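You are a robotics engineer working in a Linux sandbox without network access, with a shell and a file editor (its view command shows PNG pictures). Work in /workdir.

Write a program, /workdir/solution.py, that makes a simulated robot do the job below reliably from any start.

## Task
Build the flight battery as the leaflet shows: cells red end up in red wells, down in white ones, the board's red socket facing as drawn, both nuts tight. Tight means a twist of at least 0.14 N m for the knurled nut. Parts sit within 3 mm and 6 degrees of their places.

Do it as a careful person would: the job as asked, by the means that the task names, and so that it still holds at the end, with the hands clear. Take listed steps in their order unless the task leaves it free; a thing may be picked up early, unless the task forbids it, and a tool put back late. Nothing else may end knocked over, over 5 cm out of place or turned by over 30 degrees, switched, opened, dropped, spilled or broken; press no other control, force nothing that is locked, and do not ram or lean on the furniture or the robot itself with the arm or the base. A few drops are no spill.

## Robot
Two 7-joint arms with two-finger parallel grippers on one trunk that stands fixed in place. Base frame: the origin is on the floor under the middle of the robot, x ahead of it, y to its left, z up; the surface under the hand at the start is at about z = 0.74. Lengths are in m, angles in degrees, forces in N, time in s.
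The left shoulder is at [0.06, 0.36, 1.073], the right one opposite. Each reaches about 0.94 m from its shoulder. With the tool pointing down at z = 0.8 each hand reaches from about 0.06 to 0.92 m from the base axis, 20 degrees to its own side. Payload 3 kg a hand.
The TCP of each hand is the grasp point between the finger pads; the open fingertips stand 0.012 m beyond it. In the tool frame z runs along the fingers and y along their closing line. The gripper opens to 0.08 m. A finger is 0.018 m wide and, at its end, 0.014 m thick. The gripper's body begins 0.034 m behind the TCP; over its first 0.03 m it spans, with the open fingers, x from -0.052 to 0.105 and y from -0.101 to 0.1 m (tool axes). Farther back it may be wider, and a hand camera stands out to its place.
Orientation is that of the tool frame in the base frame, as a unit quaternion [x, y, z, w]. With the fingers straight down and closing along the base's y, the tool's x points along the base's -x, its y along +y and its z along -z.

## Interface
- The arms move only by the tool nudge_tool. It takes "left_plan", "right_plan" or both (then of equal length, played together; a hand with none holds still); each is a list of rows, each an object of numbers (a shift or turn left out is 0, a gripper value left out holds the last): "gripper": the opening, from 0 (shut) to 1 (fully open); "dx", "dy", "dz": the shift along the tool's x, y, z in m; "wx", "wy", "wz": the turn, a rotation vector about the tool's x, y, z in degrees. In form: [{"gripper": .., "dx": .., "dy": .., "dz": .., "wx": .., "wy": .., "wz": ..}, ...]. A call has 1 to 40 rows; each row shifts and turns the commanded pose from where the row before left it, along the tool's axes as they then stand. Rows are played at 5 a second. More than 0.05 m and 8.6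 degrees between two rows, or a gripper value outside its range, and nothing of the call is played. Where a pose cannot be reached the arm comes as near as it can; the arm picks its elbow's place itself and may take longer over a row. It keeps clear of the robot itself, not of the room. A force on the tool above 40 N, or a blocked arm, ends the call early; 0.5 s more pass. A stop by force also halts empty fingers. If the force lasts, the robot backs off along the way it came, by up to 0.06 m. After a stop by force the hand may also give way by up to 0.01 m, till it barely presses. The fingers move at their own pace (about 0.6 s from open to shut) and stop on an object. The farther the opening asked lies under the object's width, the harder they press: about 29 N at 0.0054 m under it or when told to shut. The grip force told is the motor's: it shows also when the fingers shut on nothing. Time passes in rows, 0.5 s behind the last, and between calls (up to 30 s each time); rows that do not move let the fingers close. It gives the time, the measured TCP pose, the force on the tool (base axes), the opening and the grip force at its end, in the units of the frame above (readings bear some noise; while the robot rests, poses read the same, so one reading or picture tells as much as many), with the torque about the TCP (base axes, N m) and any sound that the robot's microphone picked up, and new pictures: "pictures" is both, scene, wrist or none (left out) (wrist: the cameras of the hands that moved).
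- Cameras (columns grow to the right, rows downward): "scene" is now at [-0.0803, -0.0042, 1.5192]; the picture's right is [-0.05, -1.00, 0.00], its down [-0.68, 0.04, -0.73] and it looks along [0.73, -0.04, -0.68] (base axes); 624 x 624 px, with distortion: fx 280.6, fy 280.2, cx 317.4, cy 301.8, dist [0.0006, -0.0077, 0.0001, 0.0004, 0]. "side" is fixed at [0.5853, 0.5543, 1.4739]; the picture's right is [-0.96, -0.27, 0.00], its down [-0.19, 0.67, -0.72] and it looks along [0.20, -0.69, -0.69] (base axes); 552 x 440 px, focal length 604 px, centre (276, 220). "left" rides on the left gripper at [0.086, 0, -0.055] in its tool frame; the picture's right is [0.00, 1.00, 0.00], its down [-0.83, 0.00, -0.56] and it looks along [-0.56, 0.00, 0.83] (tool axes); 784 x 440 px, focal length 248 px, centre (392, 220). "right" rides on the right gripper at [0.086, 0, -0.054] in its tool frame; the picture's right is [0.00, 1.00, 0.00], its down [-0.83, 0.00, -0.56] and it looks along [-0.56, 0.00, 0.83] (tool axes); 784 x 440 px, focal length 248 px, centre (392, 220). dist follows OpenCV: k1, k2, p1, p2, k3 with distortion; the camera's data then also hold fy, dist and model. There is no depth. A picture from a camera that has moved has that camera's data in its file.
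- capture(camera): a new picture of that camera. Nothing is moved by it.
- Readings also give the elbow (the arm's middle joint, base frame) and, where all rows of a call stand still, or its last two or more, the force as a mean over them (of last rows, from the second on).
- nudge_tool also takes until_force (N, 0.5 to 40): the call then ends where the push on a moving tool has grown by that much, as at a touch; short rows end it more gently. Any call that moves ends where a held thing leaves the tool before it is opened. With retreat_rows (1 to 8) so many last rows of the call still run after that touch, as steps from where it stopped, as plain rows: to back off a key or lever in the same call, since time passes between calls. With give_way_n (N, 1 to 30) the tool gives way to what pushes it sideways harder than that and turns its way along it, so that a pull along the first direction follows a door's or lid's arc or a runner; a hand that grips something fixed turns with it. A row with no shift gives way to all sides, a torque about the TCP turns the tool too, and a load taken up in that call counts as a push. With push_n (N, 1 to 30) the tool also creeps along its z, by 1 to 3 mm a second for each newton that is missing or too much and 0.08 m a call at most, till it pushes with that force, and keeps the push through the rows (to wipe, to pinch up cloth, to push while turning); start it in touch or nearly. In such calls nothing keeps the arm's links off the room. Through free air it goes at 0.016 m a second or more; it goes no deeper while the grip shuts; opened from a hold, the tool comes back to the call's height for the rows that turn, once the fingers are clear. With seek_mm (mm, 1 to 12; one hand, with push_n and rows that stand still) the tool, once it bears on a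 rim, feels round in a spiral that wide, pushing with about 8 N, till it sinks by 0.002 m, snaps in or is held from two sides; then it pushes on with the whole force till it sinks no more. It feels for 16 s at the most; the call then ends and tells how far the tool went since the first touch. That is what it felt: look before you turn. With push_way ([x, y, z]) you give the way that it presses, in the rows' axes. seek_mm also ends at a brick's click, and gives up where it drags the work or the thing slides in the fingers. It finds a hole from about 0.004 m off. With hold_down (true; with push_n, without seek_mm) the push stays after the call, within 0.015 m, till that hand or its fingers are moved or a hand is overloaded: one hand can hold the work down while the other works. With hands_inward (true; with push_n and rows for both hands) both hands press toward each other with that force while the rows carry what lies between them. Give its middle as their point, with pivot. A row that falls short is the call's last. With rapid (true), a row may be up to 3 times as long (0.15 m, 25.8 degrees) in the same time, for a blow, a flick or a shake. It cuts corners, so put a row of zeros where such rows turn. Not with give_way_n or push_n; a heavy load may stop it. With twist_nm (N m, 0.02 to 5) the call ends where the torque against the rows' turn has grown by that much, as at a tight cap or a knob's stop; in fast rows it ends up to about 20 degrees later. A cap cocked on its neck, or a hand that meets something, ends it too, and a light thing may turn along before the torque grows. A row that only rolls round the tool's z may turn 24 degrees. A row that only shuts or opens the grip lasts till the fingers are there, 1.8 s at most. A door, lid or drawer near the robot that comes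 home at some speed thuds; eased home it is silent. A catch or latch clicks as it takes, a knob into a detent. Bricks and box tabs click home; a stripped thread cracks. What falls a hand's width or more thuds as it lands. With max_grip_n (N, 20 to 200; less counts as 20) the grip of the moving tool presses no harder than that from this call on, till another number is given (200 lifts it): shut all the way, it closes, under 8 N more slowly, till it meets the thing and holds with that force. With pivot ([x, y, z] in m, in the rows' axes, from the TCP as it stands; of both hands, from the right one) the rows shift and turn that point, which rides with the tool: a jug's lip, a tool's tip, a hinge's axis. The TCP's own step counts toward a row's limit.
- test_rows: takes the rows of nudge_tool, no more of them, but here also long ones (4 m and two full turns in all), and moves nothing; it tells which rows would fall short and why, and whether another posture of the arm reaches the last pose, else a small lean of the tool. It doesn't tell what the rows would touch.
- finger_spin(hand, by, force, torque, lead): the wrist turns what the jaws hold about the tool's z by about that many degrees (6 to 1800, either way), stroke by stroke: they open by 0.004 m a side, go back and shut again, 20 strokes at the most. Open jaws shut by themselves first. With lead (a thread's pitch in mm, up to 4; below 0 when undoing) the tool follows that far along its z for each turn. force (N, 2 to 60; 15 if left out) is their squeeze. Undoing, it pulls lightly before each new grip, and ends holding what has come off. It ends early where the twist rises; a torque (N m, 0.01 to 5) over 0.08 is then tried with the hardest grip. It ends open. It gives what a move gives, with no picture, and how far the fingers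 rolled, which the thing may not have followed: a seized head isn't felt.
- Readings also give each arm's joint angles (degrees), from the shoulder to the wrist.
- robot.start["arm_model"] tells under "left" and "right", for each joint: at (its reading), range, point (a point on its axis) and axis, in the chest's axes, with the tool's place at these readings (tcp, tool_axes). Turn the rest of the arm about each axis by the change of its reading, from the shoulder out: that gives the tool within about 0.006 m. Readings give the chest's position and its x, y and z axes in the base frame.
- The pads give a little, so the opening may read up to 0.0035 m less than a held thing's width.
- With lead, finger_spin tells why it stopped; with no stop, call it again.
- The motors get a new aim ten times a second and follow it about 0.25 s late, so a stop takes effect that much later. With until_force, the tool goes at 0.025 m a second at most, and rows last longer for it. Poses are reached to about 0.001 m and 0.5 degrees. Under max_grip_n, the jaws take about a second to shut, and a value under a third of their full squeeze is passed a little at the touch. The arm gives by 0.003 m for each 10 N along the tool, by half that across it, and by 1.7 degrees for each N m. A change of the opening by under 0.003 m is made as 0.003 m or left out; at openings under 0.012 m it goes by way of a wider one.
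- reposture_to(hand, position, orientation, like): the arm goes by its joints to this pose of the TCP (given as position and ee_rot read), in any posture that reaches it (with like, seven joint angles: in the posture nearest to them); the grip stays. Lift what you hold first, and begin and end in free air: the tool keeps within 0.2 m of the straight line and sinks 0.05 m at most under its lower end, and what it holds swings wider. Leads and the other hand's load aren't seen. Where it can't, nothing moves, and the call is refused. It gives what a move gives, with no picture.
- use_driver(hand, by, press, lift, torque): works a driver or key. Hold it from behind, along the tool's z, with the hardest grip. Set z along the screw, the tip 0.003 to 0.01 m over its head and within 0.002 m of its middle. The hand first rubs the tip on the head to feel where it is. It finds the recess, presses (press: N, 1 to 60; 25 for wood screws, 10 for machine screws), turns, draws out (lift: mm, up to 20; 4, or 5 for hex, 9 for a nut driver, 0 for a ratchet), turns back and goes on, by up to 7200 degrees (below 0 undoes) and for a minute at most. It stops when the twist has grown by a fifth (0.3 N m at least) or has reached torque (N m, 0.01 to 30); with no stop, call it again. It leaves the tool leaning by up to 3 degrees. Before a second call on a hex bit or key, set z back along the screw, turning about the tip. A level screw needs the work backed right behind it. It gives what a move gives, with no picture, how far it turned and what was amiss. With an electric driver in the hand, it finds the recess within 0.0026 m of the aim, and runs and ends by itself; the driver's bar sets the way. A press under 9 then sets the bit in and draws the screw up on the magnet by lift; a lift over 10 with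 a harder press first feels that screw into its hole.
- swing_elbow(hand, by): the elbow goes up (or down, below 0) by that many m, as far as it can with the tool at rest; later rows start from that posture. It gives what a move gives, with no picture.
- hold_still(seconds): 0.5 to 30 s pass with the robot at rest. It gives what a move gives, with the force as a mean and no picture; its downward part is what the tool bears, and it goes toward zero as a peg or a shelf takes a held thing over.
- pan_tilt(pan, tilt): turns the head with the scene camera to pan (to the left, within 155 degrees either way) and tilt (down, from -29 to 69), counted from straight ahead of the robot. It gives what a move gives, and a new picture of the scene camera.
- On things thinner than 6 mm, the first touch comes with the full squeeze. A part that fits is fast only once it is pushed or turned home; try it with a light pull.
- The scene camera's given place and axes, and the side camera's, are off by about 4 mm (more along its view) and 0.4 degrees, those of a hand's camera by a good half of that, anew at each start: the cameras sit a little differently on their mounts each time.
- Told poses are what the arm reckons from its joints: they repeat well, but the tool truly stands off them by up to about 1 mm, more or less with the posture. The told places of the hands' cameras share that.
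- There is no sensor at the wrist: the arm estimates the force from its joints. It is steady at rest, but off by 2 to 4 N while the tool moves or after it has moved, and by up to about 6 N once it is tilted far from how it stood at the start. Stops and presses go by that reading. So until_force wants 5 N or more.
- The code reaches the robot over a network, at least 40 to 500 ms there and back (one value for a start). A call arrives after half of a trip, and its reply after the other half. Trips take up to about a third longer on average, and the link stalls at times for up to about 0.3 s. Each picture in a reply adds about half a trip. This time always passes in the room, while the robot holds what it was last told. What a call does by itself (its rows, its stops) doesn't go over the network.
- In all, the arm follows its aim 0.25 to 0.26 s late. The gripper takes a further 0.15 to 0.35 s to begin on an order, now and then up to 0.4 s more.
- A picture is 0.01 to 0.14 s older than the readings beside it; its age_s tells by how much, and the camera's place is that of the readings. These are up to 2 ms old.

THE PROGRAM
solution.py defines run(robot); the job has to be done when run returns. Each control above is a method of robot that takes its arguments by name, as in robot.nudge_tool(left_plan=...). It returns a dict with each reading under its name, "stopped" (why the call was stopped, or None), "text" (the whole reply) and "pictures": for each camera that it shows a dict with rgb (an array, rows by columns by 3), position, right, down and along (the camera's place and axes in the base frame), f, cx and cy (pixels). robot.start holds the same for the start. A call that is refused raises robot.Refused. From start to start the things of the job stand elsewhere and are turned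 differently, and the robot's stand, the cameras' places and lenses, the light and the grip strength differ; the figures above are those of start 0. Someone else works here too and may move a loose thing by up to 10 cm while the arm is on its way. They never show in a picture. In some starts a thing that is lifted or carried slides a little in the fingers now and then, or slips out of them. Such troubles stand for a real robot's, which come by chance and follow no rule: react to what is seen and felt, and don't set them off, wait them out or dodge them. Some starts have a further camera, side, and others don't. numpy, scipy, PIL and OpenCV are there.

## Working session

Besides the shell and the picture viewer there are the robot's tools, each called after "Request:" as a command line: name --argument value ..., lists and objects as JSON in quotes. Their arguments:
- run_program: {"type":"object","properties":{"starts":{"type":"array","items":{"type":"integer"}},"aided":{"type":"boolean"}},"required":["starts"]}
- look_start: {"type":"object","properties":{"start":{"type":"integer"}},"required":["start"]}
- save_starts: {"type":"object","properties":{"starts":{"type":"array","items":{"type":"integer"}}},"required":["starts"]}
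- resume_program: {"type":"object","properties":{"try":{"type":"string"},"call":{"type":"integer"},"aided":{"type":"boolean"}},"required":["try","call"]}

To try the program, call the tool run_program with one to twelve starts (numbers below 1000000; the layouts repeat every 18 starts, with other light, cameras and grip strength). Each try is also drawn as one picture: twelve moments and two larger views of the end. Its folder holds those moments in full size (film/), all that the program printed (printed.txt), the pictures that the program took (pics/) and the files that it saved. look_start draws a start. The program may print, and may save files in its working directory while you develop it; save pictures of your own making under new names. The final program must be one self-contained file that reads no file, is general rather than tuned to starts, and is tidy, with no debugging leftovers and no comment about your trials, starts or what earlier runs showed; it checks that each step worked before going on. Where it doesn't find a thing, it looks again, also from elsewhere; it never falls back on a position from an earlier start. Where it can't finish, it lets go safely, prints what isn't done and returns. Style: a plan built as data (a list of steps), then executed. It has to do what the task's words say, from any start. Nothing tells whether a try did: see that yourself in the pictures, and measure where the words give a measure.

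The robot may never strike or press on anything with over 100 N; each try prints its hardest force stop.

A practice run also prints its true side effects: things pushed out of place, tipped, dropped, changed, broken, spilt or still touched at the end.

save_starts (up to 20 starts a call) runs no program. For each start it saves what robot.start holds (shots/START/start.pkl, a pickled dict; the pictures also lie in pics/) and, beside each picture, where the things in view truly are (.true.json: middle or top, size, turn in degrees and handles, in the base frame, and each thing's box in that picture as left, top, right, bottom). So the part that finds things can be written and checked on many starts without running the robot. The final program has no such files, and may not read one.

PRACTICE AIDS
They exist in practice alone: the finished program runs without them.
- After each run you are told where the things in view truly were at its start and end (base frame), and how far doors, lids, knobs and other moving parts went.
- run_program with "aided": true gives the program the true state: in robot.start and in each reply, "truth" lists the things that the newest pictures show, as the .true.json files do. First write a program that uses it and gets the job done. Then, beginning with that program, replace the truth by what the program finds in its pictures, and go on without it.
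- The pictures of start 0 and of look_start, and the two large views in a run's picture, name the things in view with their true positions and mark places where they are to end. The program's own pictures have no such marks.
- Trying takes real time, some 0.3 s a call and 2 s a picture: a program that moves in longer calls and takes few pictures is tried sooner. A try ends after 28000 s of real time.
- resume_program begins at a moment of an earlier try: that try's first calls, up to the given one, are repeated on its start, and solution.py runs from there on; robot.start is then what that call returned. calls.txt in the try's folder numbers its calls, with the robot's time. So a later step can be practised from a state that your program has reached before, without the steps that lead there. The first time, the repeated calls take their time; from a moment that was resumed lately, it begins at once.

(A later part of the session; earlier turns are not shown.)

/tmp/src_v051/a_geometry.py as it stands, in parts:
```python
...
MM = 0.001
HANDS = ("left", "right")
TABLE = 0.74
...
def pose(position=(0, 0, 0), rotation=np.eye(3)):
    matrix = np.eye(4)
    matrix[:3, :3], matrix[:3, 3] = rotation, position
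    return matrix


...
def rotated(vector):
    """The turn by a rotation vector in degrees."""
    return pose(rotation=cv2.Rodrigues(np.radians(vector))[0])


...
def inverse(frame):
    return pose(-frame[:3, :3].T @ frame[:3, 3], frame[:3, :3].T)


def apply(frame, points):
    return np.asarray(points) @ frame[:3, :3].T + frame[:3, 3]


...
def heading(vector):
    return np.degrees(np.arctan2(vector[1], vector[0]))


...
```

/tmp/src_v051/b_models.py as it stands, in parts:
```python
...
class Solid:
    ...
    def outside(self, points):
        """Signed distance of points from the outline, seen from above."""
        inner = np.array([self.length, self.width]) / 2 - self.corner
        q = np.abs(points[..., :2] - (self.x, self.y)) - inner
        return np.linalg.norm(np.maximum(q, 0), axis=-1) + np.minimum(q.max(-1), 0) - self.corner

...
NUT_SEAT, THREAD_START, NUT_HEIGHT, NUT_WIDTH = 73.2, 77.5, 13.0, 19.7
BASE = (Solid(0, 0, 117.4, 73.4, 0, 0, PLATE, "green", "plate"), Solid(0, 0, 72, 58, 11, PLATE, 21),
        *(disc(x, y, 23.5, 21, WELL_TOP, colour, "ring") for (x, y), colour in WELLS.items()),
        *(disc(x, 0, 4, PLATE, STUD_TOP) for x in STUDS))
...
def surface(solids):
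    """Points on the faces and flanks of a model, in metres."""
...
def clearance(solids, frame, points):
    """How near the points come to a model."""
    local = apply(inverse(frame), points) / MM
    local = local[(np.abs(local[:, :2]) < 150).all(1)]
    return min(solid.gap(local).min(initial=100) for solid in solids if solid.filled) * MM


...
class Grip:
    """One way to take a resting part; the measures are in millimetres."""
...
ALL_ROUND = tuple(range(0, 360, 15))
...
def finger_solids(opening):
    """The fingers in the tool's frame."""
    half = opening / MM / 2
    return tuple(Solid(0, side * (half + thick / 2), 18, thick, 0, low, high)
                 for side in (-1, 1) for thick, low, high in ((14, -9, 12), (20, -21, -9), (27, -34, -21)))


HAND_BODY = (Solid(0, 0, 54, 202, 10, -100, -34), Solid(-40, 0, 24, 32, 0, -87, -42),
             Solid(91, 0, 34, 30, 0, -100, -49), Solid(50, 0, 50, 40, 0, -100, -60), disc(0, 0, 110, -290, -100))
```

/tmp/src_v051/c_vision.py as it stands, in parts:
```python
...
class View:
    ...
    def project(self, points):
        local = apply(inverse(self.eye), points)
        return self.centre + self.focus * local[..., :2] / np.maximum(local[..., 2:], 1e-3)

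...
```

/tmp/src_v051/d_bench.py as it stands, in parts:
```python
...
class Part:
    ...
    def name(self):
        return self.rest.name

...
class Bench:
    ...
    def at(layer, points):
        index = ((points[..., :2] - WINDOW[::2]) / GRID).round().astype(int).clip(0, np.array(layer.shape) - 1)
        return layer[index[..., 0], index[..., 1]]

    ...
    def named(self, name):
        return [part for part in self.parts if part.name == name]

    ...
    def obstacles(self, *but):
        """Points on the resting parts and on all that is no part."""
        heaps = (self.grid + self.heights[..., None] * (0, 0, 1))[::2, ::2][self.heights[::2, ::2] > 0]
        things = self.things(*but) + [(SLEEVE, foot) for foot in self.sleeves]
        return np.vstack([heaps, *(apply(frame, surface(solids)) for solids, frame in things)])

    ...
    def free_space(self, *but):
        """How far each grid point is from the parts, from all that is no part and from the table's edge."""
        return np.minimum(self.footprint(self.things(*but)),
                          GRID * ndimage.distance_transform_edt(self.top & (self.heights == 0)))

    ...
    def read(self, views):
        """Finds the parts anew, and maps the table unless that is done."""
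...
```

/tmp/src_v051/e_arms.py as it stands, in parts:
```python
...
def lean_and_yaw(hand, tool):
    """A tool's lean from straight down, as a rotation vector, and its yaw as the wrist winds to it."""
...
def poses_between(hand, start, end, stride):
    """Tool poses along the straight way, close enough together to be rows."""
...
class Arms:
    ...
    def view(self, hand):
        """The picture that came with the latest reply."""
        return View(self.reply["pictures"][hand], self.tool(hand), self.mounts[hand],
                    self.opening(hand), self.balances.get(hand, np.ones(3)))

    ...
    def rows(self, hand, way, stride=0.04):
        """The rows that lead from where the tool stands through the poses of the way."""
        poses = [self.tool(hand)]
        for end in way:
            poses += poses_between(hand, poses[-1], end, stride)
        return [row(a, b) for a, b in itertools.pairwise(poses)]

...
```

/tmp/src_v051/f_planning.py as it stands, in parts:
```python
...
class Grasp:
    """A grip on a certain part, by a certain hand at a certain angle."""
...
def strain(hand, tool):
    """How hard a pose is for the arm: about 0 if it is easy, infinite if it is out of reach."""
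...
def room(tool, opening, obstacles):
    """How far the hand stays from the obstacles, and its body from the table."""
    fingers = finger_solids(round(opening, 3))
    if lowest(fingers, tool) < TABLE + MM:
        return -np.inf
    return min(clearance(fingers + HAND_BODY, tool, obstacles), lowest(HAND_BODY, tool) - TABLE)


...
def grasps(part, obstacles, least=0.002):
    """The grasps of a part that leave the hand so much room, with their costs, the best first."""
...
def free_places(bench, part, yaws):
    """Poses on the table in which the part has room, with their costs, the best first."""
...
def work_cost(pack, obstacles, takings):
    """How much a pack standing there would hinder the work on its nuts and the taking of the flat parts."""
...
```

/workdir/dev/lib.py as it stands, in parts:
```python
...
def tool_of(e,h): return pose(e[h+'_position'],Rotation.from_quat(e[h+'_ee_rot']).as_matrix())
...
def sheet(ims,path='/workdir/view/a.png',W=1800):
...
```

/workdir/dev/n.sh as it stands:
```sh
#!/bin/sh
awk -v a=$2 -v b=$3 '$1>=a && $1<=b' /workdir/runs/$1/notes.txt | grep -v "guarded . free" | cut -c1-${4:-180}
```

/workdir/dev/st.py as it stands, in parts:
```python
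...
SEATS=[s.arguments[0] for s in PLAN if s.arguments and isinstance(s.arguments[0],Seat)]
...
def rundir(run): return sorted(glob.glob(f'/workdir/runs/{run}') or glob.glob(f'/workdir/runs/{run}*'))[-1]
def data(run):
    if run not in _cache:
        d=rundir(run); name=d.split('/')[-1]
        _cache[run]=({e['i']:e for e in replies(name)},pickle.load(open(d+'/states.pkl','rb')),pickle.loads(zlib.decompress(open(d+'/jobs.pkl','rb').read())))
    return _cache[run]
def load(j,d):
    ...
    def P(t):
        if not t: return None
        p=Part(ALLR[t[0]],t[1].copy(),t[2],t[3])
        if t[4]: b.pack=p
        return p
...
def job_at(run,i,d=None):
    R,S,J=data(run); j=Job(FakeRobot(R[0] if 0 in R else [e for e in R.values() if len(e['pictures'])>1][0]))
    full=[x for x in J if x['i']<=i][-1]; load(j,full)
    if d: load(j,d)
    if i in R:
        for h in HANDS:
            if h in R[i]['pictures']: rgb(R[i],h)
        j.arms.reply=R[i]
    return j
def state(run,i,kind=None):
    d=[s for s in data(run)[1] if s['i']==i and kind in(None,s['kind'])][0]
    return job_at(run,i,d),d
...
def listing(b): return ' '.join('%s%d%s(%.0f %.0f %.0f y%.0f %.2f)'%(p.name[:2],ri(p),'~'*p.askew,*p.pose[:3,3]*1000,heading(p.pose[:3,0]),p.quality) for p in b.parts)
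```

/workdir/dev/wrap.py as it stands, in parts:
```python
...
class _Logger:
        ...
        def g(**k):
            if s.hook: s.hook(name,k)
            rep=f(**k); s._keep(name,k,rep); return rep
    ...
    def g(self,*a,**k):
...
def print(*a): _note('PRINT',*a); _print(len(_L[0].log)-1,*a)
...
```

```bash
cd /workdir/dev; ./n.sh 051_start154 100 235 190
```

```text
 100   measure r spacer q0.89 n243/1 [-0.4  0.  15.1] moved [0.5 0.  0.5] [0.3 0.1 0.1] z 832.8 
 100   locate base q0.82 n144/1  [690.4  88.6 739.9] y-60.8 t[0. 0.] moved [ 0.4 -0.4  0.4] 
 102   measure r spacer q0.91 n249/1 [-0.4 -0.  15.2] moved [-0.1 -0.   0. ] [ 0.1 -0.1 -0.1] z 826.0 
 102   locate base q0.75 n121/1  [690.4  88.4 739.9] y-60.6 t[0. 0.] moved [ 0.1 -0.2 -0. ] 
 105   locate base q0.92 n380/1  [689.9  88.6 739.2] y-60.6 t[ 0. -0.] moved [-0.5  0.2 -0.7] 
 105   seated spacer True q0.95 n263/2 [-0.   0.  -0.2]
 105 STEP board t 247.5 real 187
 107   locate board q0.93 n290/1  [ 646.5 -197.9  739.7] y172.0 t[ 0. -0.] moved [-0.8 -0.1 -0.3] 
 107  grasp right board 5 x 0.0 w 16 tips 10 yaw 180 pitch 0
 110  took w 14.6 N 43.1
 112   measure r board q0.84 n150/1 [-0.  -0.1 22.7] moved [ 0.3 -0.1  0.3] [ 0.1 -0.3  0.5] z 832.7 
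 112   locate base q0.82 n144/1  [690.1  88.5 739.9] y-60.6 t[ 0. -0.] moved [ 0.1 -0.   0.7] 
 114   measure r board q0.84 n152/1 [-0.  -0.1 22.8] moved [ 0.  -0.   0.1] [ 0.1 -0.   0.1] z 826.1 
 114   locate base q0.82 n138/1  [690.4  88.4 739.9] y-60.6 t[ 0. -0.] moved [ 0.3 -0.1 -0. ] 
 117   locate base q0.68 n310/1  [690.4  88.6 739.4] y-60.4 t[ 0. -0.] moved [-0.   0.2 -0.4] 
 117   seated board True q0.90 n217/2 [-0.   0.1 -0.2]
 117 STEP screw nut 1 on t 275.6 real 204
 120   locate nut q0.97 n31/1  [630.7 -31.5 740. ] y-0.0 t[ 0. -0.] moved [ 0.2 -0.1 -0. ] 
 120  grasp left nut 6 x 0.0 w 19.7 tips 3.5 yaw 285 pitch 0
 123  took w 18.7 N 43.6
 124   measure l nut q1.00 n28/1 [ 0.7  0.1 17. ] moved [0.6 0.1 0.2] [-0.1  0.   0. ] z 832.4 
 124   locate base q0.73 n219/1  [689.9  89.1 740.1] y-60.6 t[0. 0.] moved [-0.4  0.4  0.7] 
 126   measure l nut q1.00 n28/1 [ 0.7  0.  17. ] moved [-0. -0.  0.] [0. 0. 0.] z 826.0 
 126   locate base q0.70 n205/1  [689.3  89.  740.1] y-60.7 t[0. 0.] moved [-0.7 -0.  -0. ] 
 129   locate base q0.74 n286/1  [690.   89.2 740. ] y-60.9 t[0. 0.] moved [ 0.7  0.2 -0.1] 
 129   seated nut True q1.00 n31/4 [ 0.1 -0.   0.2]
 131   locate base q0.74 n328/1  [689.9  89.  739.8] y-61.0 t[0. 0.] moved [-0.1 -0.3 -0.2] 
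 136   locate base q0.68 n306/1  [689.3  90.1 739.8] y-60.8 t[0. 0.] moved [-0.6  1.1 -0.1] 
 139   locate base q0.67 n300/1  [689.   90.9 739.6] y-60.9 t[0. 0.] moved [-0.2  0.8 -0.1] 
 142   locate base q0.70 n317/1  [688.2  91.7 739.4] y-59.9 t[-0.  0.] moved [-0.8  0.8 -0.3] 
 145   locate base q0.68 n309/1  [688.1  92.1 739.5] y-59.2 t[-0.  0.] moved [-0.1  0.4  0.1] 
 148   locate base q0.68 n304/1  [687.8  93.2 739.5] y-57.9 t[-0.  0.] moved [-0.3  1.   0. ] 
 151   locate base q0.73 n323/1  [687.6  93.6 739.4] y-57.7 t[-0.  0.] moved [-0.2  0.4 -0.1] 
 154   locate base q0.70 n321/1  [687.2  94.1 739.3] y-57.1 t[-0.  0.] moved [-0.4  0.5 -0. ] 
 155 STEP screw nut 2 on t 375.0 real 276
 157   locate nut q0.97 n31/1  [650.  166.1 740. ] y-0.0 t[-0.  0.] moved [-1.4  0.8 -0. ] 
 157  grasp left nut 6 x 0.0 w 19.7 tips 3.5 yaw 330 pitch -32
 160  took w 18.2 N 43.4
 161   measure l nut q0.50 n14/6 [10.3 -0.1 17.6] moved [-0.1 -0.2 -0.2] [0.3 0.1 0. ] z 830.4 
 161   locate base q0.87 n87/17  [686.8  94.1 740. ] y-56.9 t[-0. -0.] moved [-0.3 -0.1  0.6] 
 163   measure l nut q0.48 n13/6 [10.3 -0.3 17.5] moved [ 0.  -0.2 -0.1] [0.3 0.2 0. ] z 826.2 
 163   locate base q0.86 n86/17  [686.8  93.6 739.9] y-57.0 t[-0. -0.] moved [-0.1 -0.4 -0.1] 
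 164    guarded l stop off [-0.   0.3  8.4] F [-0.9, 0.4, 3.7]
 166   locate base q0.90 n90/17  [687.4  93.9 739.9] y-57.1 t[-0.  0.] moved [0.6 0.3 0. ] 
 166   seated nut False q0.22 n7/20 [-0.2  0.1 -0.7]
 166 PRINT screw nut 2 on: the nut is not in its place
 175  survey missing [] ba0(689 93 740 0.48) nu6~(720 48 812 0.85)
 177   locate base q0.89 n74/17  [688.   93.6 739.9] y-56.9 t[-0. -0.] moved [-0.6  0.3 -0.1] 
 177   seated nut True q0.84 n26/20 [1.1 1.3 1.2]
 180   locate base q0.95 n83/17  [688.2  94.1 739.8] y-56.6 t[0. 0.] moved [ 0.2  0.4 -0. ] 
 185   locate base q0.83 n73/17  [705.6 113.  739.7] y-80.0 t[0. 0.] moved [17.4 18.9 -0.1] 
 185 PRINT screw nut 2 on: the base has moved
 193  survey missing [] ba0(705 112 740 0.48)
 195   locate base q0.94 n79/17  [704.5 112.1 739.9] y-80.1 t[-0.  0.] moved [-0.8  0.1 -0.1] 
 195   seated nut False q0.23 n7/20 [-0.1 -0.  -4.2]
 195 PRINT screw nut 2 on: there is no such part that can be taken
 203  survey missing [] ba0(705 111 740 0.48) nu6(721 -0 740 1.00)
 205   locate base q1.00 n85/17  [704.7 112.9 739.9] y-80.2 t[-0.  0.] moved [ 0.   1.8 -0. ] 
 205   seated nut False q0.19 n6/20 [ 0.2 -0.4  0.6]
 207   locate nut q1.00 n31/1  [721.5   0.3 740. ] y-0.0 t[-0. -0.] moved [ 0.8  0.6 -0. ] 
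 207  grasp left nut 6 x 0.0 w 19.7 tips 3.5 yaw 240 pitch 0
 210  took w 19.0 N 42.9
 211   measure l nut q1.00 n28/1 [ 0.6  0.2 15.3] moved [0.3 0.1 0.1] [-0.  0.  0.] z 833.2 
 211   locate base q0.87 n13/17  [704.9 112.4 740. ] y-80.2 t[-0.  0.] moved [ 0.1 -0.4  0. ] 
 213   measure l nut q1.00 n28/1 [ 0.6  0.2 15.3] moved [0. 0. 0.] [ 0. -0.  0.] z 826.0 
 213   locate base q0.91 n10/17  [704.5 117.4 740. ] y-79.8 t[ 0. -0.] moved [-0.4  4.9  0. ] 
 214    guarded l stop off [1.1 0.6 5.8] F [-0.2, 0.9, 1.9]
 216   locate base q0.79 n30/17  [713.7 115.4 739.8] y-68.9 t[-0. -0.] moved [ 9.2 -1.9 -0.3] 
 216   seated nut False q0.00 n0/20 [0. 0. 0.]
 216 PRINT screw nut 2 on: the nut is not in its place
 224  survey missing [] ba0(705 112 740 0.48) nu6~(713 78 815 0.71)
 226   locate base q0.98 n83/17  [705.  112.5 739.9] y-80.1 t[-0.  0.] moved [ 0.2  0.6 -0.1] 
 226   seated nut False q0.23 n7/20 [ 0.2 -0.3  0.5]
 228   locate nut q0.80 n24/20 ASKEW [717.5  73.9 812. ] y1.6 t[-16.6  10.3] moved [ 4.5 -4.2 -3.4] 
 228  grasp left nut 6 x 0.0 w 19.7 tips 3.5 yaw 315 pitch 0
 230   locate nut q0.83 n25/3 ASKEW [718.   71.6 812. ] y2.8 t[-16.5  17.6] moved [ 0.4 -2.2  0.1] 
 230  grasp left nut 6 x 0.0 w 19.7 tips 3.5 yaw 315 pitch 16
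 232    guarded l stop off [-3.8  5.6 13.8] F [0.2, 2.7, 1.4]
 233 PRINT screw nut 2 on: the fingers met something on their way to the nut
```

```bash
cd /workdir/dev; cat > crop.py <<'E'
"""crop.py RUN call[:hand] ... : crops round the pack (or the middle) of the hand pictures"""
from st import *
run=sys.argv[1]; R=data(run)[0]; ims=[]
for a in sys.argv[2:]:
    i,_,hs=a.partition(':'); i=int(i)
    for h in HANDS:
        if h in R[i]['pictures'] and (not hs or h[0]==hs):
            prev=[s for s in data(run)[1] if s['i']<=i]; j=job_at(run,i,prev[-1] if prev else None); v=j.arms.view(h)
            uv=v.project(apply(j.bench.pack.pose,surface(BASE)))
            lo=np.maximum(uv.min(0)-25,0).astype(int); hi=np.minimum(uv.max(0)+25,(784,404)).astype(int)
            im=v.rgb[lo[1]:hi[1],lo[0]:hi[0]].clip(0,255).astype(np.uint8); k=min(440/im.shape[1],440/im.shape[0])
            im=cv2.resize(im,None,fx=k,fy=k,interpolation=cv2.INTER_CUBIC); cv2.putText(im,'%d%s'%(i,h[0]),(4,18),0,0.6,(255,255,0),2); ims.append(im)
sheet(ims)
E
python3 crop.py 051_start154 154 161 163 166 177 180 185 195
```

```text
(no output)
```

View /workdir/view/a.png

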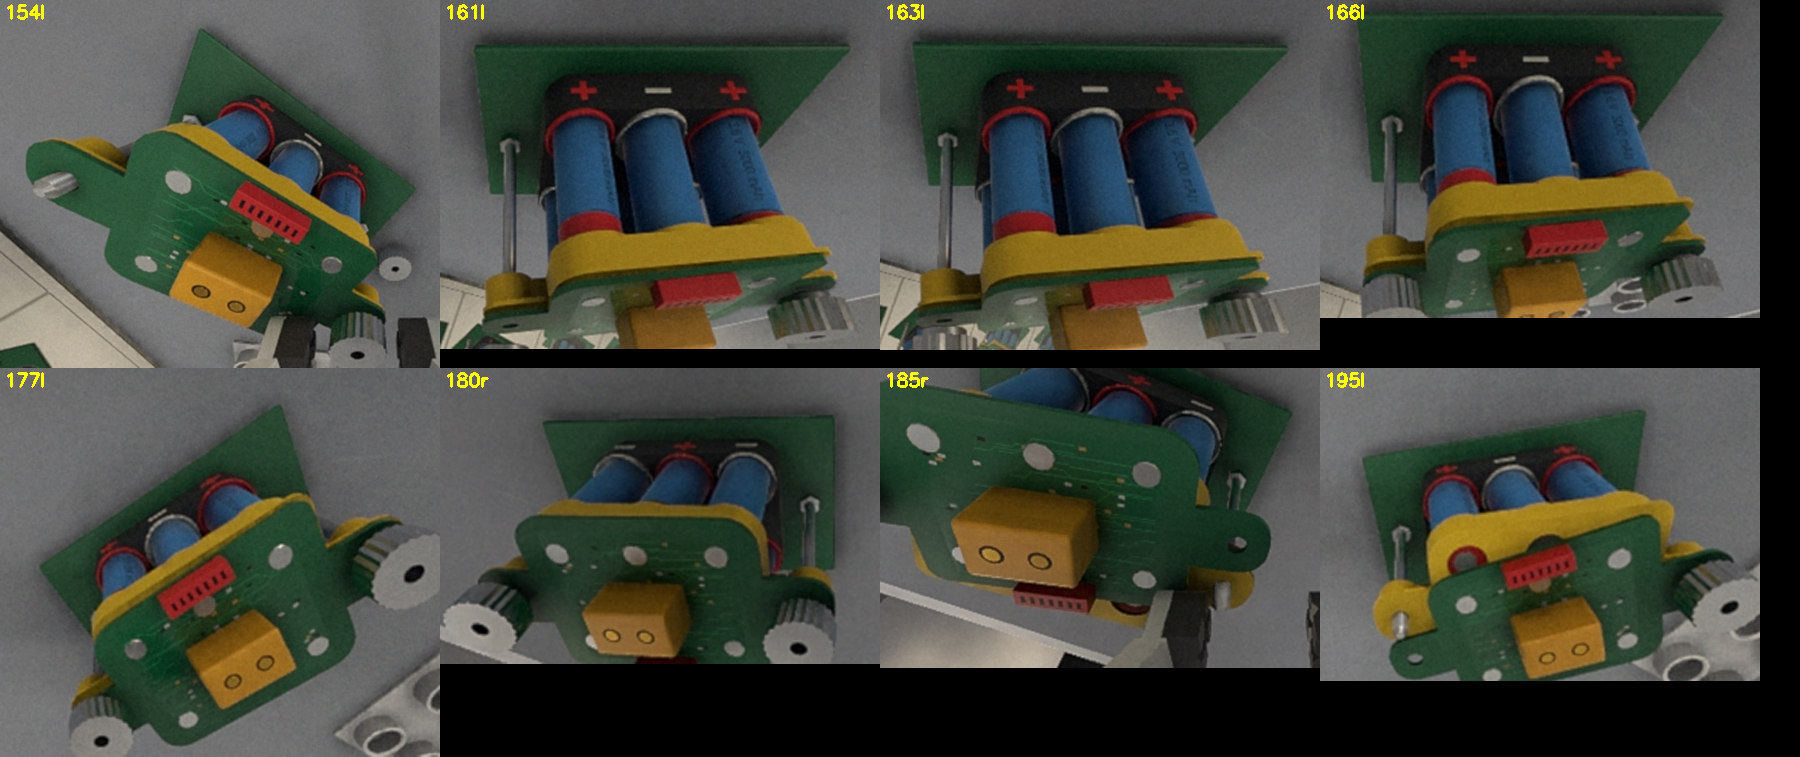

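```bash
cd /workdir/dev; cat > t70.py <<'E'
from st import *
run='051_start154'; L=pickle.load(open(rundir(run)+'/log.pkl','rb'))
j,d=state(run,157,'locate'); b=j.bench; pack=b.pack
pts=apply(pack.pose,surface(pack.solids))
for i in range(150,166):
    e=L[i]; T=tool_of(e,'left'); print(i,e['call'],len(e['args'].get('left_plan',[])),e['stopped'] and e['stopped'][:30],(T[:3,3]*1000).round(1),np.round(lean_and_yaw('left',T)[0]),round(lean_and_yaw('left',T)[1]),'F',e['left_contact_force'],'w',e['left_gripper_width'],'gap fingers %.1f body %.1f'%(clearance(finger_solids(e['left_gripper_width']),T,pts)*1000,clearance(HAND_BODY,T,pts)*1000))
for i in (156,157,159,161):
    T=tool_of(L[i-1],'left'); g=[]
    for r in L[i]['args'].get('left_plan',[]):
        T=T@pose([r.get(k,0) for k in('dx','dy','dz')])@rotated([r.get(k,0) for k in('wx','wy','wz')])
        g.append('%.0f/%.0f'%(clearance(finger_solids(0.034),T,pts)*1000,clearance(HAND_BODY,T,pts)*1000))
    print(i,' '.join(g))
R=data(run)[0]
ims=[]
for i in (151,154,157):
    im=rgb(R[i],'left'); im=R[i]['pictures']['left']['rgb']; ims.append(im)
sheet(ims,W=1570)
E
python3 t70.py
```

```text
150 nudge_tool 1 None [662.5 134.2 826.7] [0. 0. 0.] 69 F [-0.3, 3.8, 3.4] w 0.0191 gap fingers -1.6 body 30.8
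151 nudge_tool 27 None [662.5 133.9 826.7] [0. 0. 0.] 69 F [0.1, 4.1, 2.0] w 0.0301 gap fingers 2.1 body 30.8
152 nudge_tool 2 None [661.8 133.8 827.5] [0. 0. 0.] 69 F [0.3, 2.7, 2.3] w 0.0301 gap fingers 2.9 body 31.6
153 nudge_tool 1 None [662.  134.  827.4] [0. 0. 0.] 69 F [0.6, 2.7, 2.3] w 0.0184 gap fingers -1.5 body 31.5
154 nudge_tool 27 None [662.1 133.8 827.4] [-0. -0.  0.] 69 F [0.2, 2.3, 1.5] w 0.0304 gap fingers 2.9 body 31.5
155 nudge_tool 3 None [661.5 133.6 862.3] [-0. -0.  0.] 69 F [2.1, 3.8, 1.5] w 0.0304 gap fingers 21.0 body 66.4
156 nudge_tool 1 None [661.6 133.7 862.4] [-0. -0.  0.] 69 F [1.9, 3.9, 1.8] w 0.0304 gap fingers 21.1 body 66.5
157 nudge_tool 19 None [651.8 165.4 849.6] [-16. -28.   0.] -30 F [1.0, 2.5, -0.5] w 0.0344 gap fingers 12.0 body 58.0
158 nudge_tool 1 None [649.7 166.2 850.8] [-16. -28.   0.] -30 F [1.4, 3.3, 0.3] w 0.0344 gap fingers 14.2 body 60.2
159 nudge_tool 19 None [649.5 166.4 760.4] [-17. -28.   0.] -30 F [0.4, 5.3, 5.2] w 0.0344 gap fingers 7.1 body 0.5
160 nudge_tool 1 None [649.4 166.6 760.5] [-17. -28.   0.] -30 F [-0.1, 6.0, 6.6] w 0.0182 gap fingers 9.4 body 0.6
161 nudge_tool 23 None [712.9  52.5 850.7] [ 18. -27.   0.] 33 F [2.2, 0.4, 2.6] w 0.0182 gap fingers 16.1 body 47.4
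162 nudge_tool 1 None [712.8  53.7 853.9] [ 17. -27.   0.] 33 F [-0.9, 1.8, -0.4] w 0.0182 gap fingers 17.2 body 48.9
163 nudge_tool 3 None [711.7  53.7 846.5] [ 17. -28.   0.] 33 F [-0.1, 2.3, 1.1] w 0.0182 gap fingers 12.8 body 42.4
164 nudge_tool 5 stopped in row 4 (left hand):  [711.9  53.6 843.1] [ 17. -28.   0.] 33 F [-0.9, 0.4, 3.7] w 0.0182 gap fingers 11.4 body 39.5
165 nudge_tool 1 None [711.9  53.6 843. ] [ 18. -28.   0.] 33 F [-0.5, 0.2, 2.9] w 0.0222 gap fingers 10.2 body 39.8
156 21/66
157 21/66 20/65 19/64 19/63 19/62 19/61 18/61 17/60 17/60 15/59 14/59 13/59 13/58 12/58 12/58 12/58 12/58 12/58 12/58
159 10/56 6/52 2/48 4/44 2/40 4/35 2/31 3/27 4/23 5/19 7/15 10/12 10/11 10/11 10/7 10/3 10/0 9/-0 5/0
161 10/7 11/13 5/24 4/37 4/50 18/64 31/77 27/72 26/68 26/64 26/61 25/60 26/59 27/58 28/58 28/58 28/59 28/59 28/60 28/63 20/56 13/49 13/49
```

View /workdir/view/a.png

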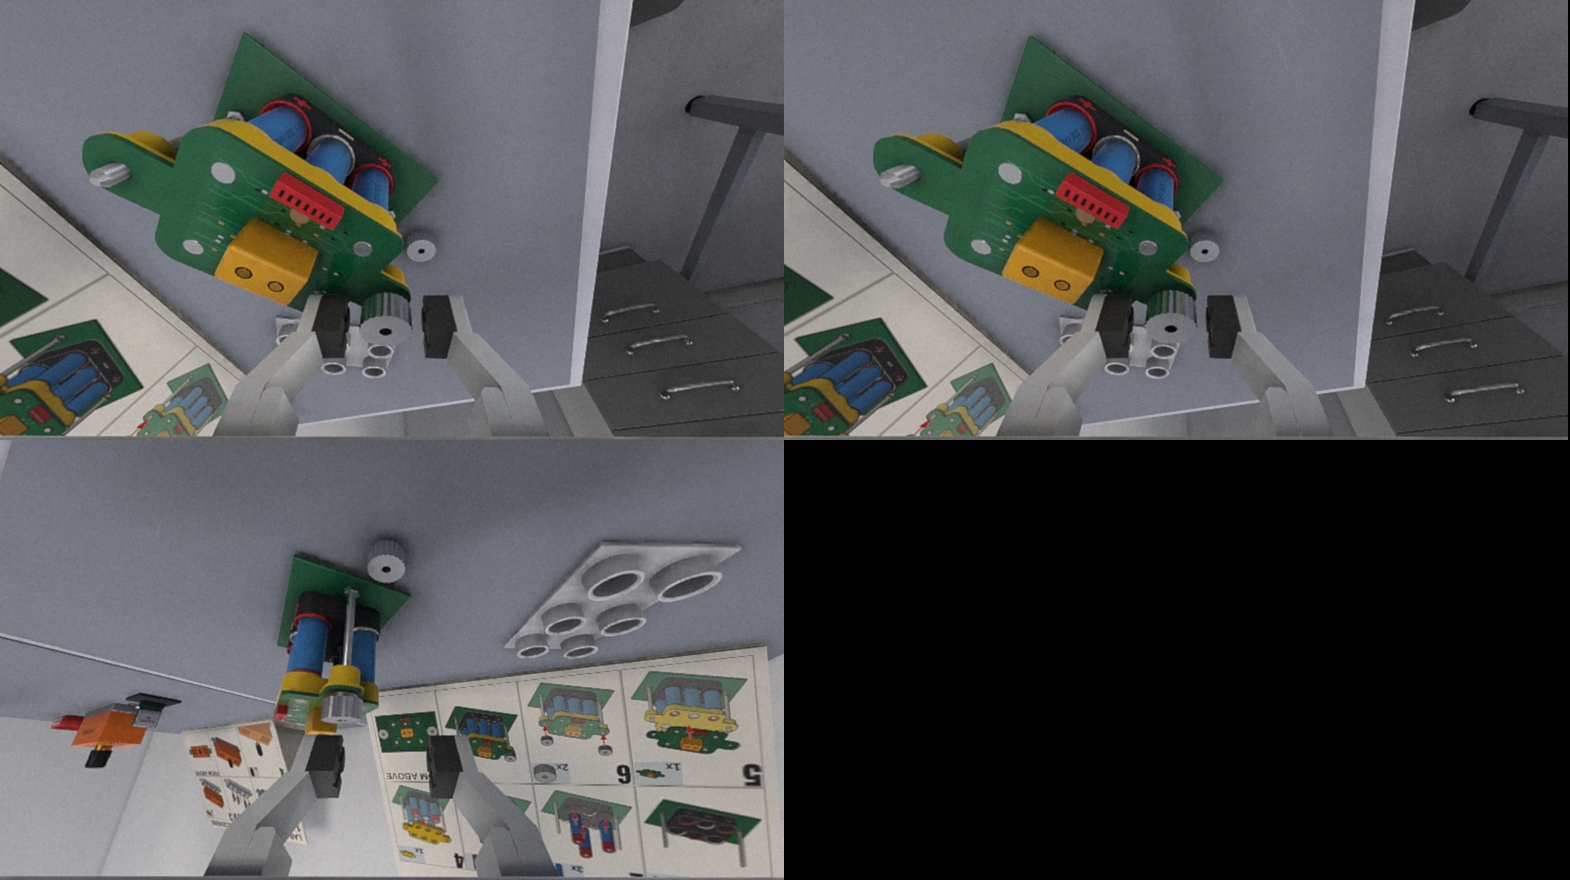

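```bash
cd /workdir/dev; cat > t71.py <<'E'
"""clearance between hand and pack in picks of flat parts and nuts"""
from st import *
import os
for d in sorted(glob.glob('/workdir/runs/0[2-9]*_start*')):
    run=d.split('/')[-1]
    if not os.path.exists(d+'/states.pkl') or run<sys.argv[1]: continue
    try: L=pickle.load(open(d+'/log.pkl','rb')); S=pickle.load(open(d+'/states.pkl','rb')); N=open(d+'/notes.txt').read().split('\n')
    except Exception: continue
    out=[]; slipped=False
    for l in N:
        if 'PRINT' in l: slipped=True
        if 'STEP' in l: slipped=False
        if ' grasp ' in l and l.split()[3] in('nut','board','spacer'):
            i=int(l.split()[0]); h=l.split()[2]
            s=[s for s in S if s['i']==i]
            if not s or i+2>=len(L) or 'until_force' not in L[i+2]['args']: continue
            s=s[0]; P=[t for t in s['parts'] if t[4]]
            if not P: continue
            solids=sum((SEATS[k].solids for k in s['built']),BASE); pts=apply(P[0][1],surface(solids)); pts=pts[pts[:,2]>TABLE+0.05]
            A,B=tool_of(L[i+1],h),tool_of(L[i+2],h); w=L[i+1][h+'_gripper_width']
            g=min(clearance(finger_solids(w)+HAND_BODY,T,pts) for T in poses_between(h,A,B,0.005))
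            if g<0.008: out.append('%d %s%s p%s gap %.0f'%(i,l.split()[3],'*'*slipped,l.split()[-1],g*1000))
    if out: print(run,'L%d'%(int(run.split('start')[1])%18),' | '.join(out))
E
python3 t71.py 026; ls -d ../runs/0[2-9]*_start* | awk -F/ '$3>="026"' | wc -l
```

```text
030_start85 L13 131 spacer* p-8 gap 3
031_start103 L13 225 nut* p0 gap 5
033_start11 L11 59 nut p-24 gap 7
051_start154 L10 157 nut p-32 gap -0 | 230 nut* p16 gap 4
142
```

```bash
cd /workdir/dev; ./n.sh 051_start154 0 45 200; for d in ../runs/0[2-9]*_start*; do n=${d##*start}; if [ $((n%18)) = 10 ] && [ -f $d/notes.txt ]; then echo $d $(grep -A3 "STEP cell red end up in the well at (24" $d/notes.txt | head -0; grep "locate base" $d/notes.txt | sed -n 5p | cut -c30-75); fi; done
```

```text
   0 STEP find the parts t 0.0 real 0
   5 STEP set up the base t 16.5 real 34
   7   locate base q0.93 n289/1  [782.2 120.5 739.9] y-75.4 t[0. 0.] moved [-1.1  2.6 -0.1] 
   7  grasp left base 0 x -48.0 w 4 tips 48 yaw 0 pitch 0
  10  took w 4.3 N 43.2
  12    guarded l stop off [ 0.3 -0.1 60.1] F [0.7, 2.1, 3.1]
  15   locate base q0.92 n293/1  [690.3  87.8 740.1] y-59.9 t[-0.  0.] moved [ 0.3 -1.1 -0.3] 
  15 STEP cell red end up in the well at (-24, -17.5) t 38.5 real 52
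  17   locate cell q0.91 n108/8 ASKEW [587.8 287.4 772.2] y0.0 t[ 0.2 -0.1] moved [ 3.9  4.3 -4.4] 
  17  grasp left cell 1 x 0.0 w 18.0 tips 46 yaw 300 pitch 0
  20  took w 17.4 N 42.7
  21   measure l cell q0.94 n81/1 [ 1.1 -0.1 25.1] moved [ 1.1 -0.2  0. ] [-0.4  0.3 -0. ] z 866.4 
  21   locate base q0.96 n263/1  [690.3  87.9 740.1] y-60.1 t[-0.  0.] moved [0.1 0.  0. ] 
  23   measure l cell q0.86 n76/1 [ 1.5 -0.1 25.2] moved [ 0.4 -0.   0.1] [ 0.6  0.5 -0. ] z 801.0 
  23   locate base q0.84 n166/1  [689.8  88.4 740.1] y-60.2 t[-0.  0.] moved [-0.5  0.5 -0.1] 
  24    guarded l stop off [ 0.1 -0.1  2.7] F [0.9, 2.5, 2.6]
  26   locate base q0.83 n288/1  [690.   87.9 740.2] y-60.2 t[0. 0.] moved [ 0.2 -0.5  0.1] 
  26   seated cell True q0.84 n74/2 [0.2 0.  0. ]
  26 STEP cell red end up in the well at (24, -17.5) t 63.4 real 72
  28   locate cell q0.78 n93/8 ASKEW [783.  287.3 774.6] y-0.0 t[-3.2 -1.6] moved [ 1.4  2.8 -2.1] 
  28  grasp left cell 1 x 0.0 w 18.0 tips 46 yaw 15 pitch 0
  31  took w 17.4 N 43.3
  32   measure l cell q0.86 n75/6 [-0.4 -0.6 25.3] moved [-0.6 -0.6 -0.4] [-0.8  0.1 -0. ] z 866.9 
  32   locate base q0.89 n338/1  [690.3  87.7 739.9] y-60.3 t[0. 0.] moved [ 0.4 -0.2 -0.3] 
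  34   measure l cell q0.80 n66/1 [ 0.2 -0.4 24.9] moved [ 0.7  0.2 -0.3] [-0.3  0.5  0. ] z 801.5 
  34   locate base q0.76 n254/1  [690.   88.2 739.8] y-60.1 t[0. 0.] moved [-0.3  0.5 -0.1] 
  35    guarded l stop off [ 1.1  0.1 20. ] F [1.4, 2.8, 1.3]
  36   measure l cell q0.89 n73/1 [ 1.  -0.3 24.6] moved [ 0.8  0.1 -0.3] [-0.1  0.5  0. ] z 800.9 
  36   locate base q0.75 n248/1  [690.5  88.2 739.9] y-60.2 t[0. 0.] moved [0.4 0.  0.1] 
  37    guarded l stop off [ 0.4  0.1 20.2] F [1.7, 2.4, 0.8]
  38   measure l cell q0.89 n72/1 [ 1.8 -0.2 24.3] moved [ 0.8  0.1 -0.3] [0.1 0.7 0. ] z 800.7 
  38   locate base q0.71 n235/1  [689.8  88.2 739.4] y-60.3 t[0. 0.] moved [-0.6 -0.  -0.6] 
  39    guarded l stop off [ 0.6 -0.1  3.6] F [-0.2, 1.5, 3.7]
  41   locate base q0.84 n375/1  [689.8  88.9 739.9] y-60.4 t[0. 0.] moved [-0.   0.7  0.5] 
  41   seated cell True q0.92 n81/2 [ 0.2 -0.2 -0.2]
  41 STEP cell red end up in the well at (0, 17.5) t 96.4 real 98
  43   locate cell q0.82 n87/1  [758.4 250.3 776.6] y-0.0 t[0. 0.] moved [-1.9  1.8 -0.1] 
  43  grasp left cell 1 x 0.0 w 18.0 tips 46 yaw 315 pitch 0
../runs/020_start10 [706.3 75.1 740. ] y-89.4 t[-0. 0.] moved [
../runs/025_start10 /1 [675.5 44.2 740.2] y-120.2 t[0. 0.] moved
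../runs/026_start82 /1 [584.7 58.9 739.4] y-90.1 t[ 0. -0.] move
../runs/031_start100 /1 [674.3 45. 740.3] y-120.5 t[0. 0.] moved
../runs/034_start118 /1 [676. 43.2 740.8] y-119.7 t[0. 0.] moved
../runs/037_start136 /1 [674.9 45.3 739.9] y-120.1 t[ 0. -0.] mov
../runs/051_start154 /1 [690. 87.9 740.2] y-60.2 t[0. 0.] moved
```

```bash
cd /workdir/dev; cat > t72.py <<'E'
from st import *
import time
for run in sys.argv[1:]:
    R,S,J=data(run); d=[x for x in J if x['step']==1][0]; j=job_at(run,d['i']); b=j.bench
    print(run,listing(b)); t=time.time()
    base=b.pack; takings=[grasps(part,b.obstacles(base,part))[:20] for part in b.parts if part.name not in('base','cell')]
    obst=b.obstacles(base); rows=[]
    space=b.free_space(base); outline=surface(BASE[:2])[::3]
    for cost,pack in free_places(b,base,(90,75,105,60,120))[:150]:
        w0=work_cost(pack,obst,[]); w=work_cost(pack,obst,filter(None,takings))
        rows.append((cost+w,cost,w0,w-w0,b.at(space,apply(pack,outline)).min()*1000,pack[0,3]*1000,pack[1,3]*1000,heading(pack[:3,0])))
    for r in sorted(rows)[:8]: print(np.round(r,1))
E
python3 t72.py 051_start154 037_start136
```

```text
051_start154 ba0(783 118 740 y-75 0.88) ce1(584 283 777 y-0 0.84) ce1(796 227 777 y0 0.77) ce1(760 249 777 y-0 0.75) ce1(782 285 777 y-0 0.74) ce2(724 271 777 y-0 0.73) ce2(818 263 777 y-0 0.60) sp4(762 -37 740 y158 0.83) bo5(647 -198 740 y172 0.90) nu6(631 -31 740 y-0 1.00) nu6(651 165 740 y-0 1.00)
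[ 17.5   5.7   1.5  10.2  15.8 690.   90.  120. ]
[ 17.9   4.8   0.8  12.2  15.8 675.   45.   60. ]
[ 17.9   4.9   1.1  11.8  25.  690.   75.  120. ]
[ 18.9   5.9   1.5  11.5  15.8 720.   75.  105. ]
[ 19.1   4.2   1.   14.   25.  690.   75.  105. ]
[ 19.2   3.7   0.9  14.5  20.  690.   75.   90. ]
[ 19.2   4.7   1.   13.6  20.  705.   75.  105. ]
[ 19.3   5.    1.   13.4  20.6 675.   75.  120. ]
037_start136 ba0(783 120 740 y-75 0.94) ce1(585 288 777 y-0 0.82) ce1(795 229 777 y0 0.76) ce1(781 287 777 y-0 0.76) ce1(758 250 777 y-0 0.75) ce2(723 273 777 y0 0.74) ce2(818 266 777 y-0 0.68) sp4(761 -39 740 y158 0.85) bo5(644 -198 740 y172 0.92) nu6(632 -31 740 y-0 1.00) nu6(651 166 740 y0 1.00)
[ 17.    4.8   0.8  11.3  15.8 675.   45.   60. ]
[ 17.5   4.9   1.1  11.4  25.  690.   75.  120. ]
[ 17.6   5.7   1.5  10.3  15.8 690.   90.  120. ]
[ 18.6   5.9   1.5  11.2  15.8 720.   75.  105. ]
[ 18.7   7.6   0.9  10.2  15.  585.   60.   90. ]
[ 18.8   4.7   1.   13.2  20.  705.   75.  105. ]
[ 19.    4.2   1.   13.8  25.  690.   75.  105. ]
[ 19.4   3.7   0.9  14.7  20.  690.   75.   90. ]/workdir/dev/t72.py:11: RuntimeWarning: invalid value encountered in scalar subtract
  rows.append((cost+w,cost,w0,w-w0,b.at(space,apply(pack,outline)).min()*1000,pack[0,3]*1000,pack[1,3]*1000,heading(pack[:3,0])))
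```

```bash
cd /workdir/dev; cat > t73.py <<'E'
from st import *
j,d=state('051_start154',157,'locate'); b=j.bench; nut=b.named('nut')[0]; seat=SEATS[-1]
def table(nut,b):
    obst=b.obstacles(nut); rows=[]
    for hand,pitch,yaw,tips in itertools.product(HANDS,(-40,-32,-24,-16,0,16,24,32,40,48),ALL_ROUND,(3.5,)):
        g=Grasp(hand,nut,Grip(tips,ALL_ROUND,30,NUT_WIDTH),yaw,pitch)
        s=max(strain(hand,g.tool),strain(hand,g.poised))
        if s==np.inf: continue
        end=room(g.tool,0.030,obst)
        if end<0: continue
        gap=min(room(T,0.030,obst) for T in poses_between(hand,g.poised,g.tool,0.008))
        rows.append((round(gap*1000,1),round(end*1000,1),hand[0],pitch,yaw,round(s,1)))
    return sorted(rows,reverse=True)
for r in table(nut,b)[:12]: print(r)
print(apply(inverse(b.pack.pose),nut.pose[:3,3])*1000)
E
python3 t73.py
```

```text
(np.float64(0.9), np.float64(0.9), 'l', 32, 75, np.float64(1.8))
(np.float64(0.9), np.float64(0.9), 'l', 24, 75, np.float64(1.8))
(np.float64(0.5), np.float64(0.5), 'l', 48, 75, np.float64(1.8))
(np.float64(0.4), np.float64(0.4), 'r', 24, 150, np.float64(1.8))
(np.float64(0.4), np.float64(0.4), 'l', 24, 150, np.float64(2.2))
(np.float64(0.2), np.float64(4.8), 'r', 32, 150, np.float64(1.6))
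(np.float64(0.2), np.float64(4.8), 'l', 32, 150, np.float64(2.2))
(np.float64(0.2), np.float64(0.2), 'l', 40, 75, np.float64(1.8))
(np.float64(0.0), np.float64(4.5), 'r', 40, 150, np.float64(1.6))
(np.float64(0.0), np.float64(4.5), 'l', 40, 150, np.float64(2.2))
(np.float64(-0.3), np.float64(3.7), 'r', 48, 150, np.float64(1.7))
(np.float64(-0.3), np.float64(3.7), 'l', 48, 150, np.float64(2.2))
[-79.18   8.68   0.67]
```

```bash
cd /workdir/dev; cat > t74.py <<'E'
"""distance of loose parts from the base's outline after set-up, by layout"""
from st import *
import os,collections
T=collections.defaultdict(list)
for d in sorted(glob.glob('/workdir/runs/0[2-9]*_start*')):
    run=d.split('/')[-1]
    if not os.path.exists(d+'/jobs.pkl') or run<'031': continue
    J=pickle.loads(zlib.decompress(open(d+'/jobs.pkl','rb').read())); J=[x for x in J if x['step']==2]
    if not J: continue
    P=[t for t in J[0]['parts'] if t[4]][0][1]; o=[]
    for t in J[0]['parts']:
        r=ALLR[t[0]]
        if r.name in('nut','spacer','board'):
            g=BASE[0].outside(apply(inverse(P)@t[1],surface(r.solids))/MM).min(); c=BASE[0].outside(apply(inverse(P),t[1][:3,3])/MM)
            if c<65: o.append('%s %.0f/%.0f'%(r.name[:2],g,c))
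    T[int(run.split('start')[1])%18].append(','.join(o))
for k in sorted(T): print(k,T[k])
E
python3 t74.py
```

```text
0 ['', '', '', '']
1 ['nu 37/47', '', '', '']
2 ['', '', '', '', '']
3 ['', '', '', '']
4 ['', '', '']
5 ['', 'nu 54/64', 'nu 54/63', 'nu 53/63']
6 ['', 'nu 49/59', '', '', '']
7 ['nu 51/61', '', 'nu 52/62', 'nu 51/60', 'nu 50/60']
8 ['', '', '', '']
9 ['', '', '', '']
10 ['nu 18/28,nu 46/55', 'nu 21/31,nu 47/57', 'nu 19/29,nu 46/56', 'nu 18/28']
11 ['', 'nu 26/36', '', '', '', '']
12 ['', '', '', '', '']
13 ['', '', '', '']
14 ['', 'nu 44/54', '', '', '']
15 ['', '', '', '', '']
16 ['', '', '', '']
17 ['', '', '']
```

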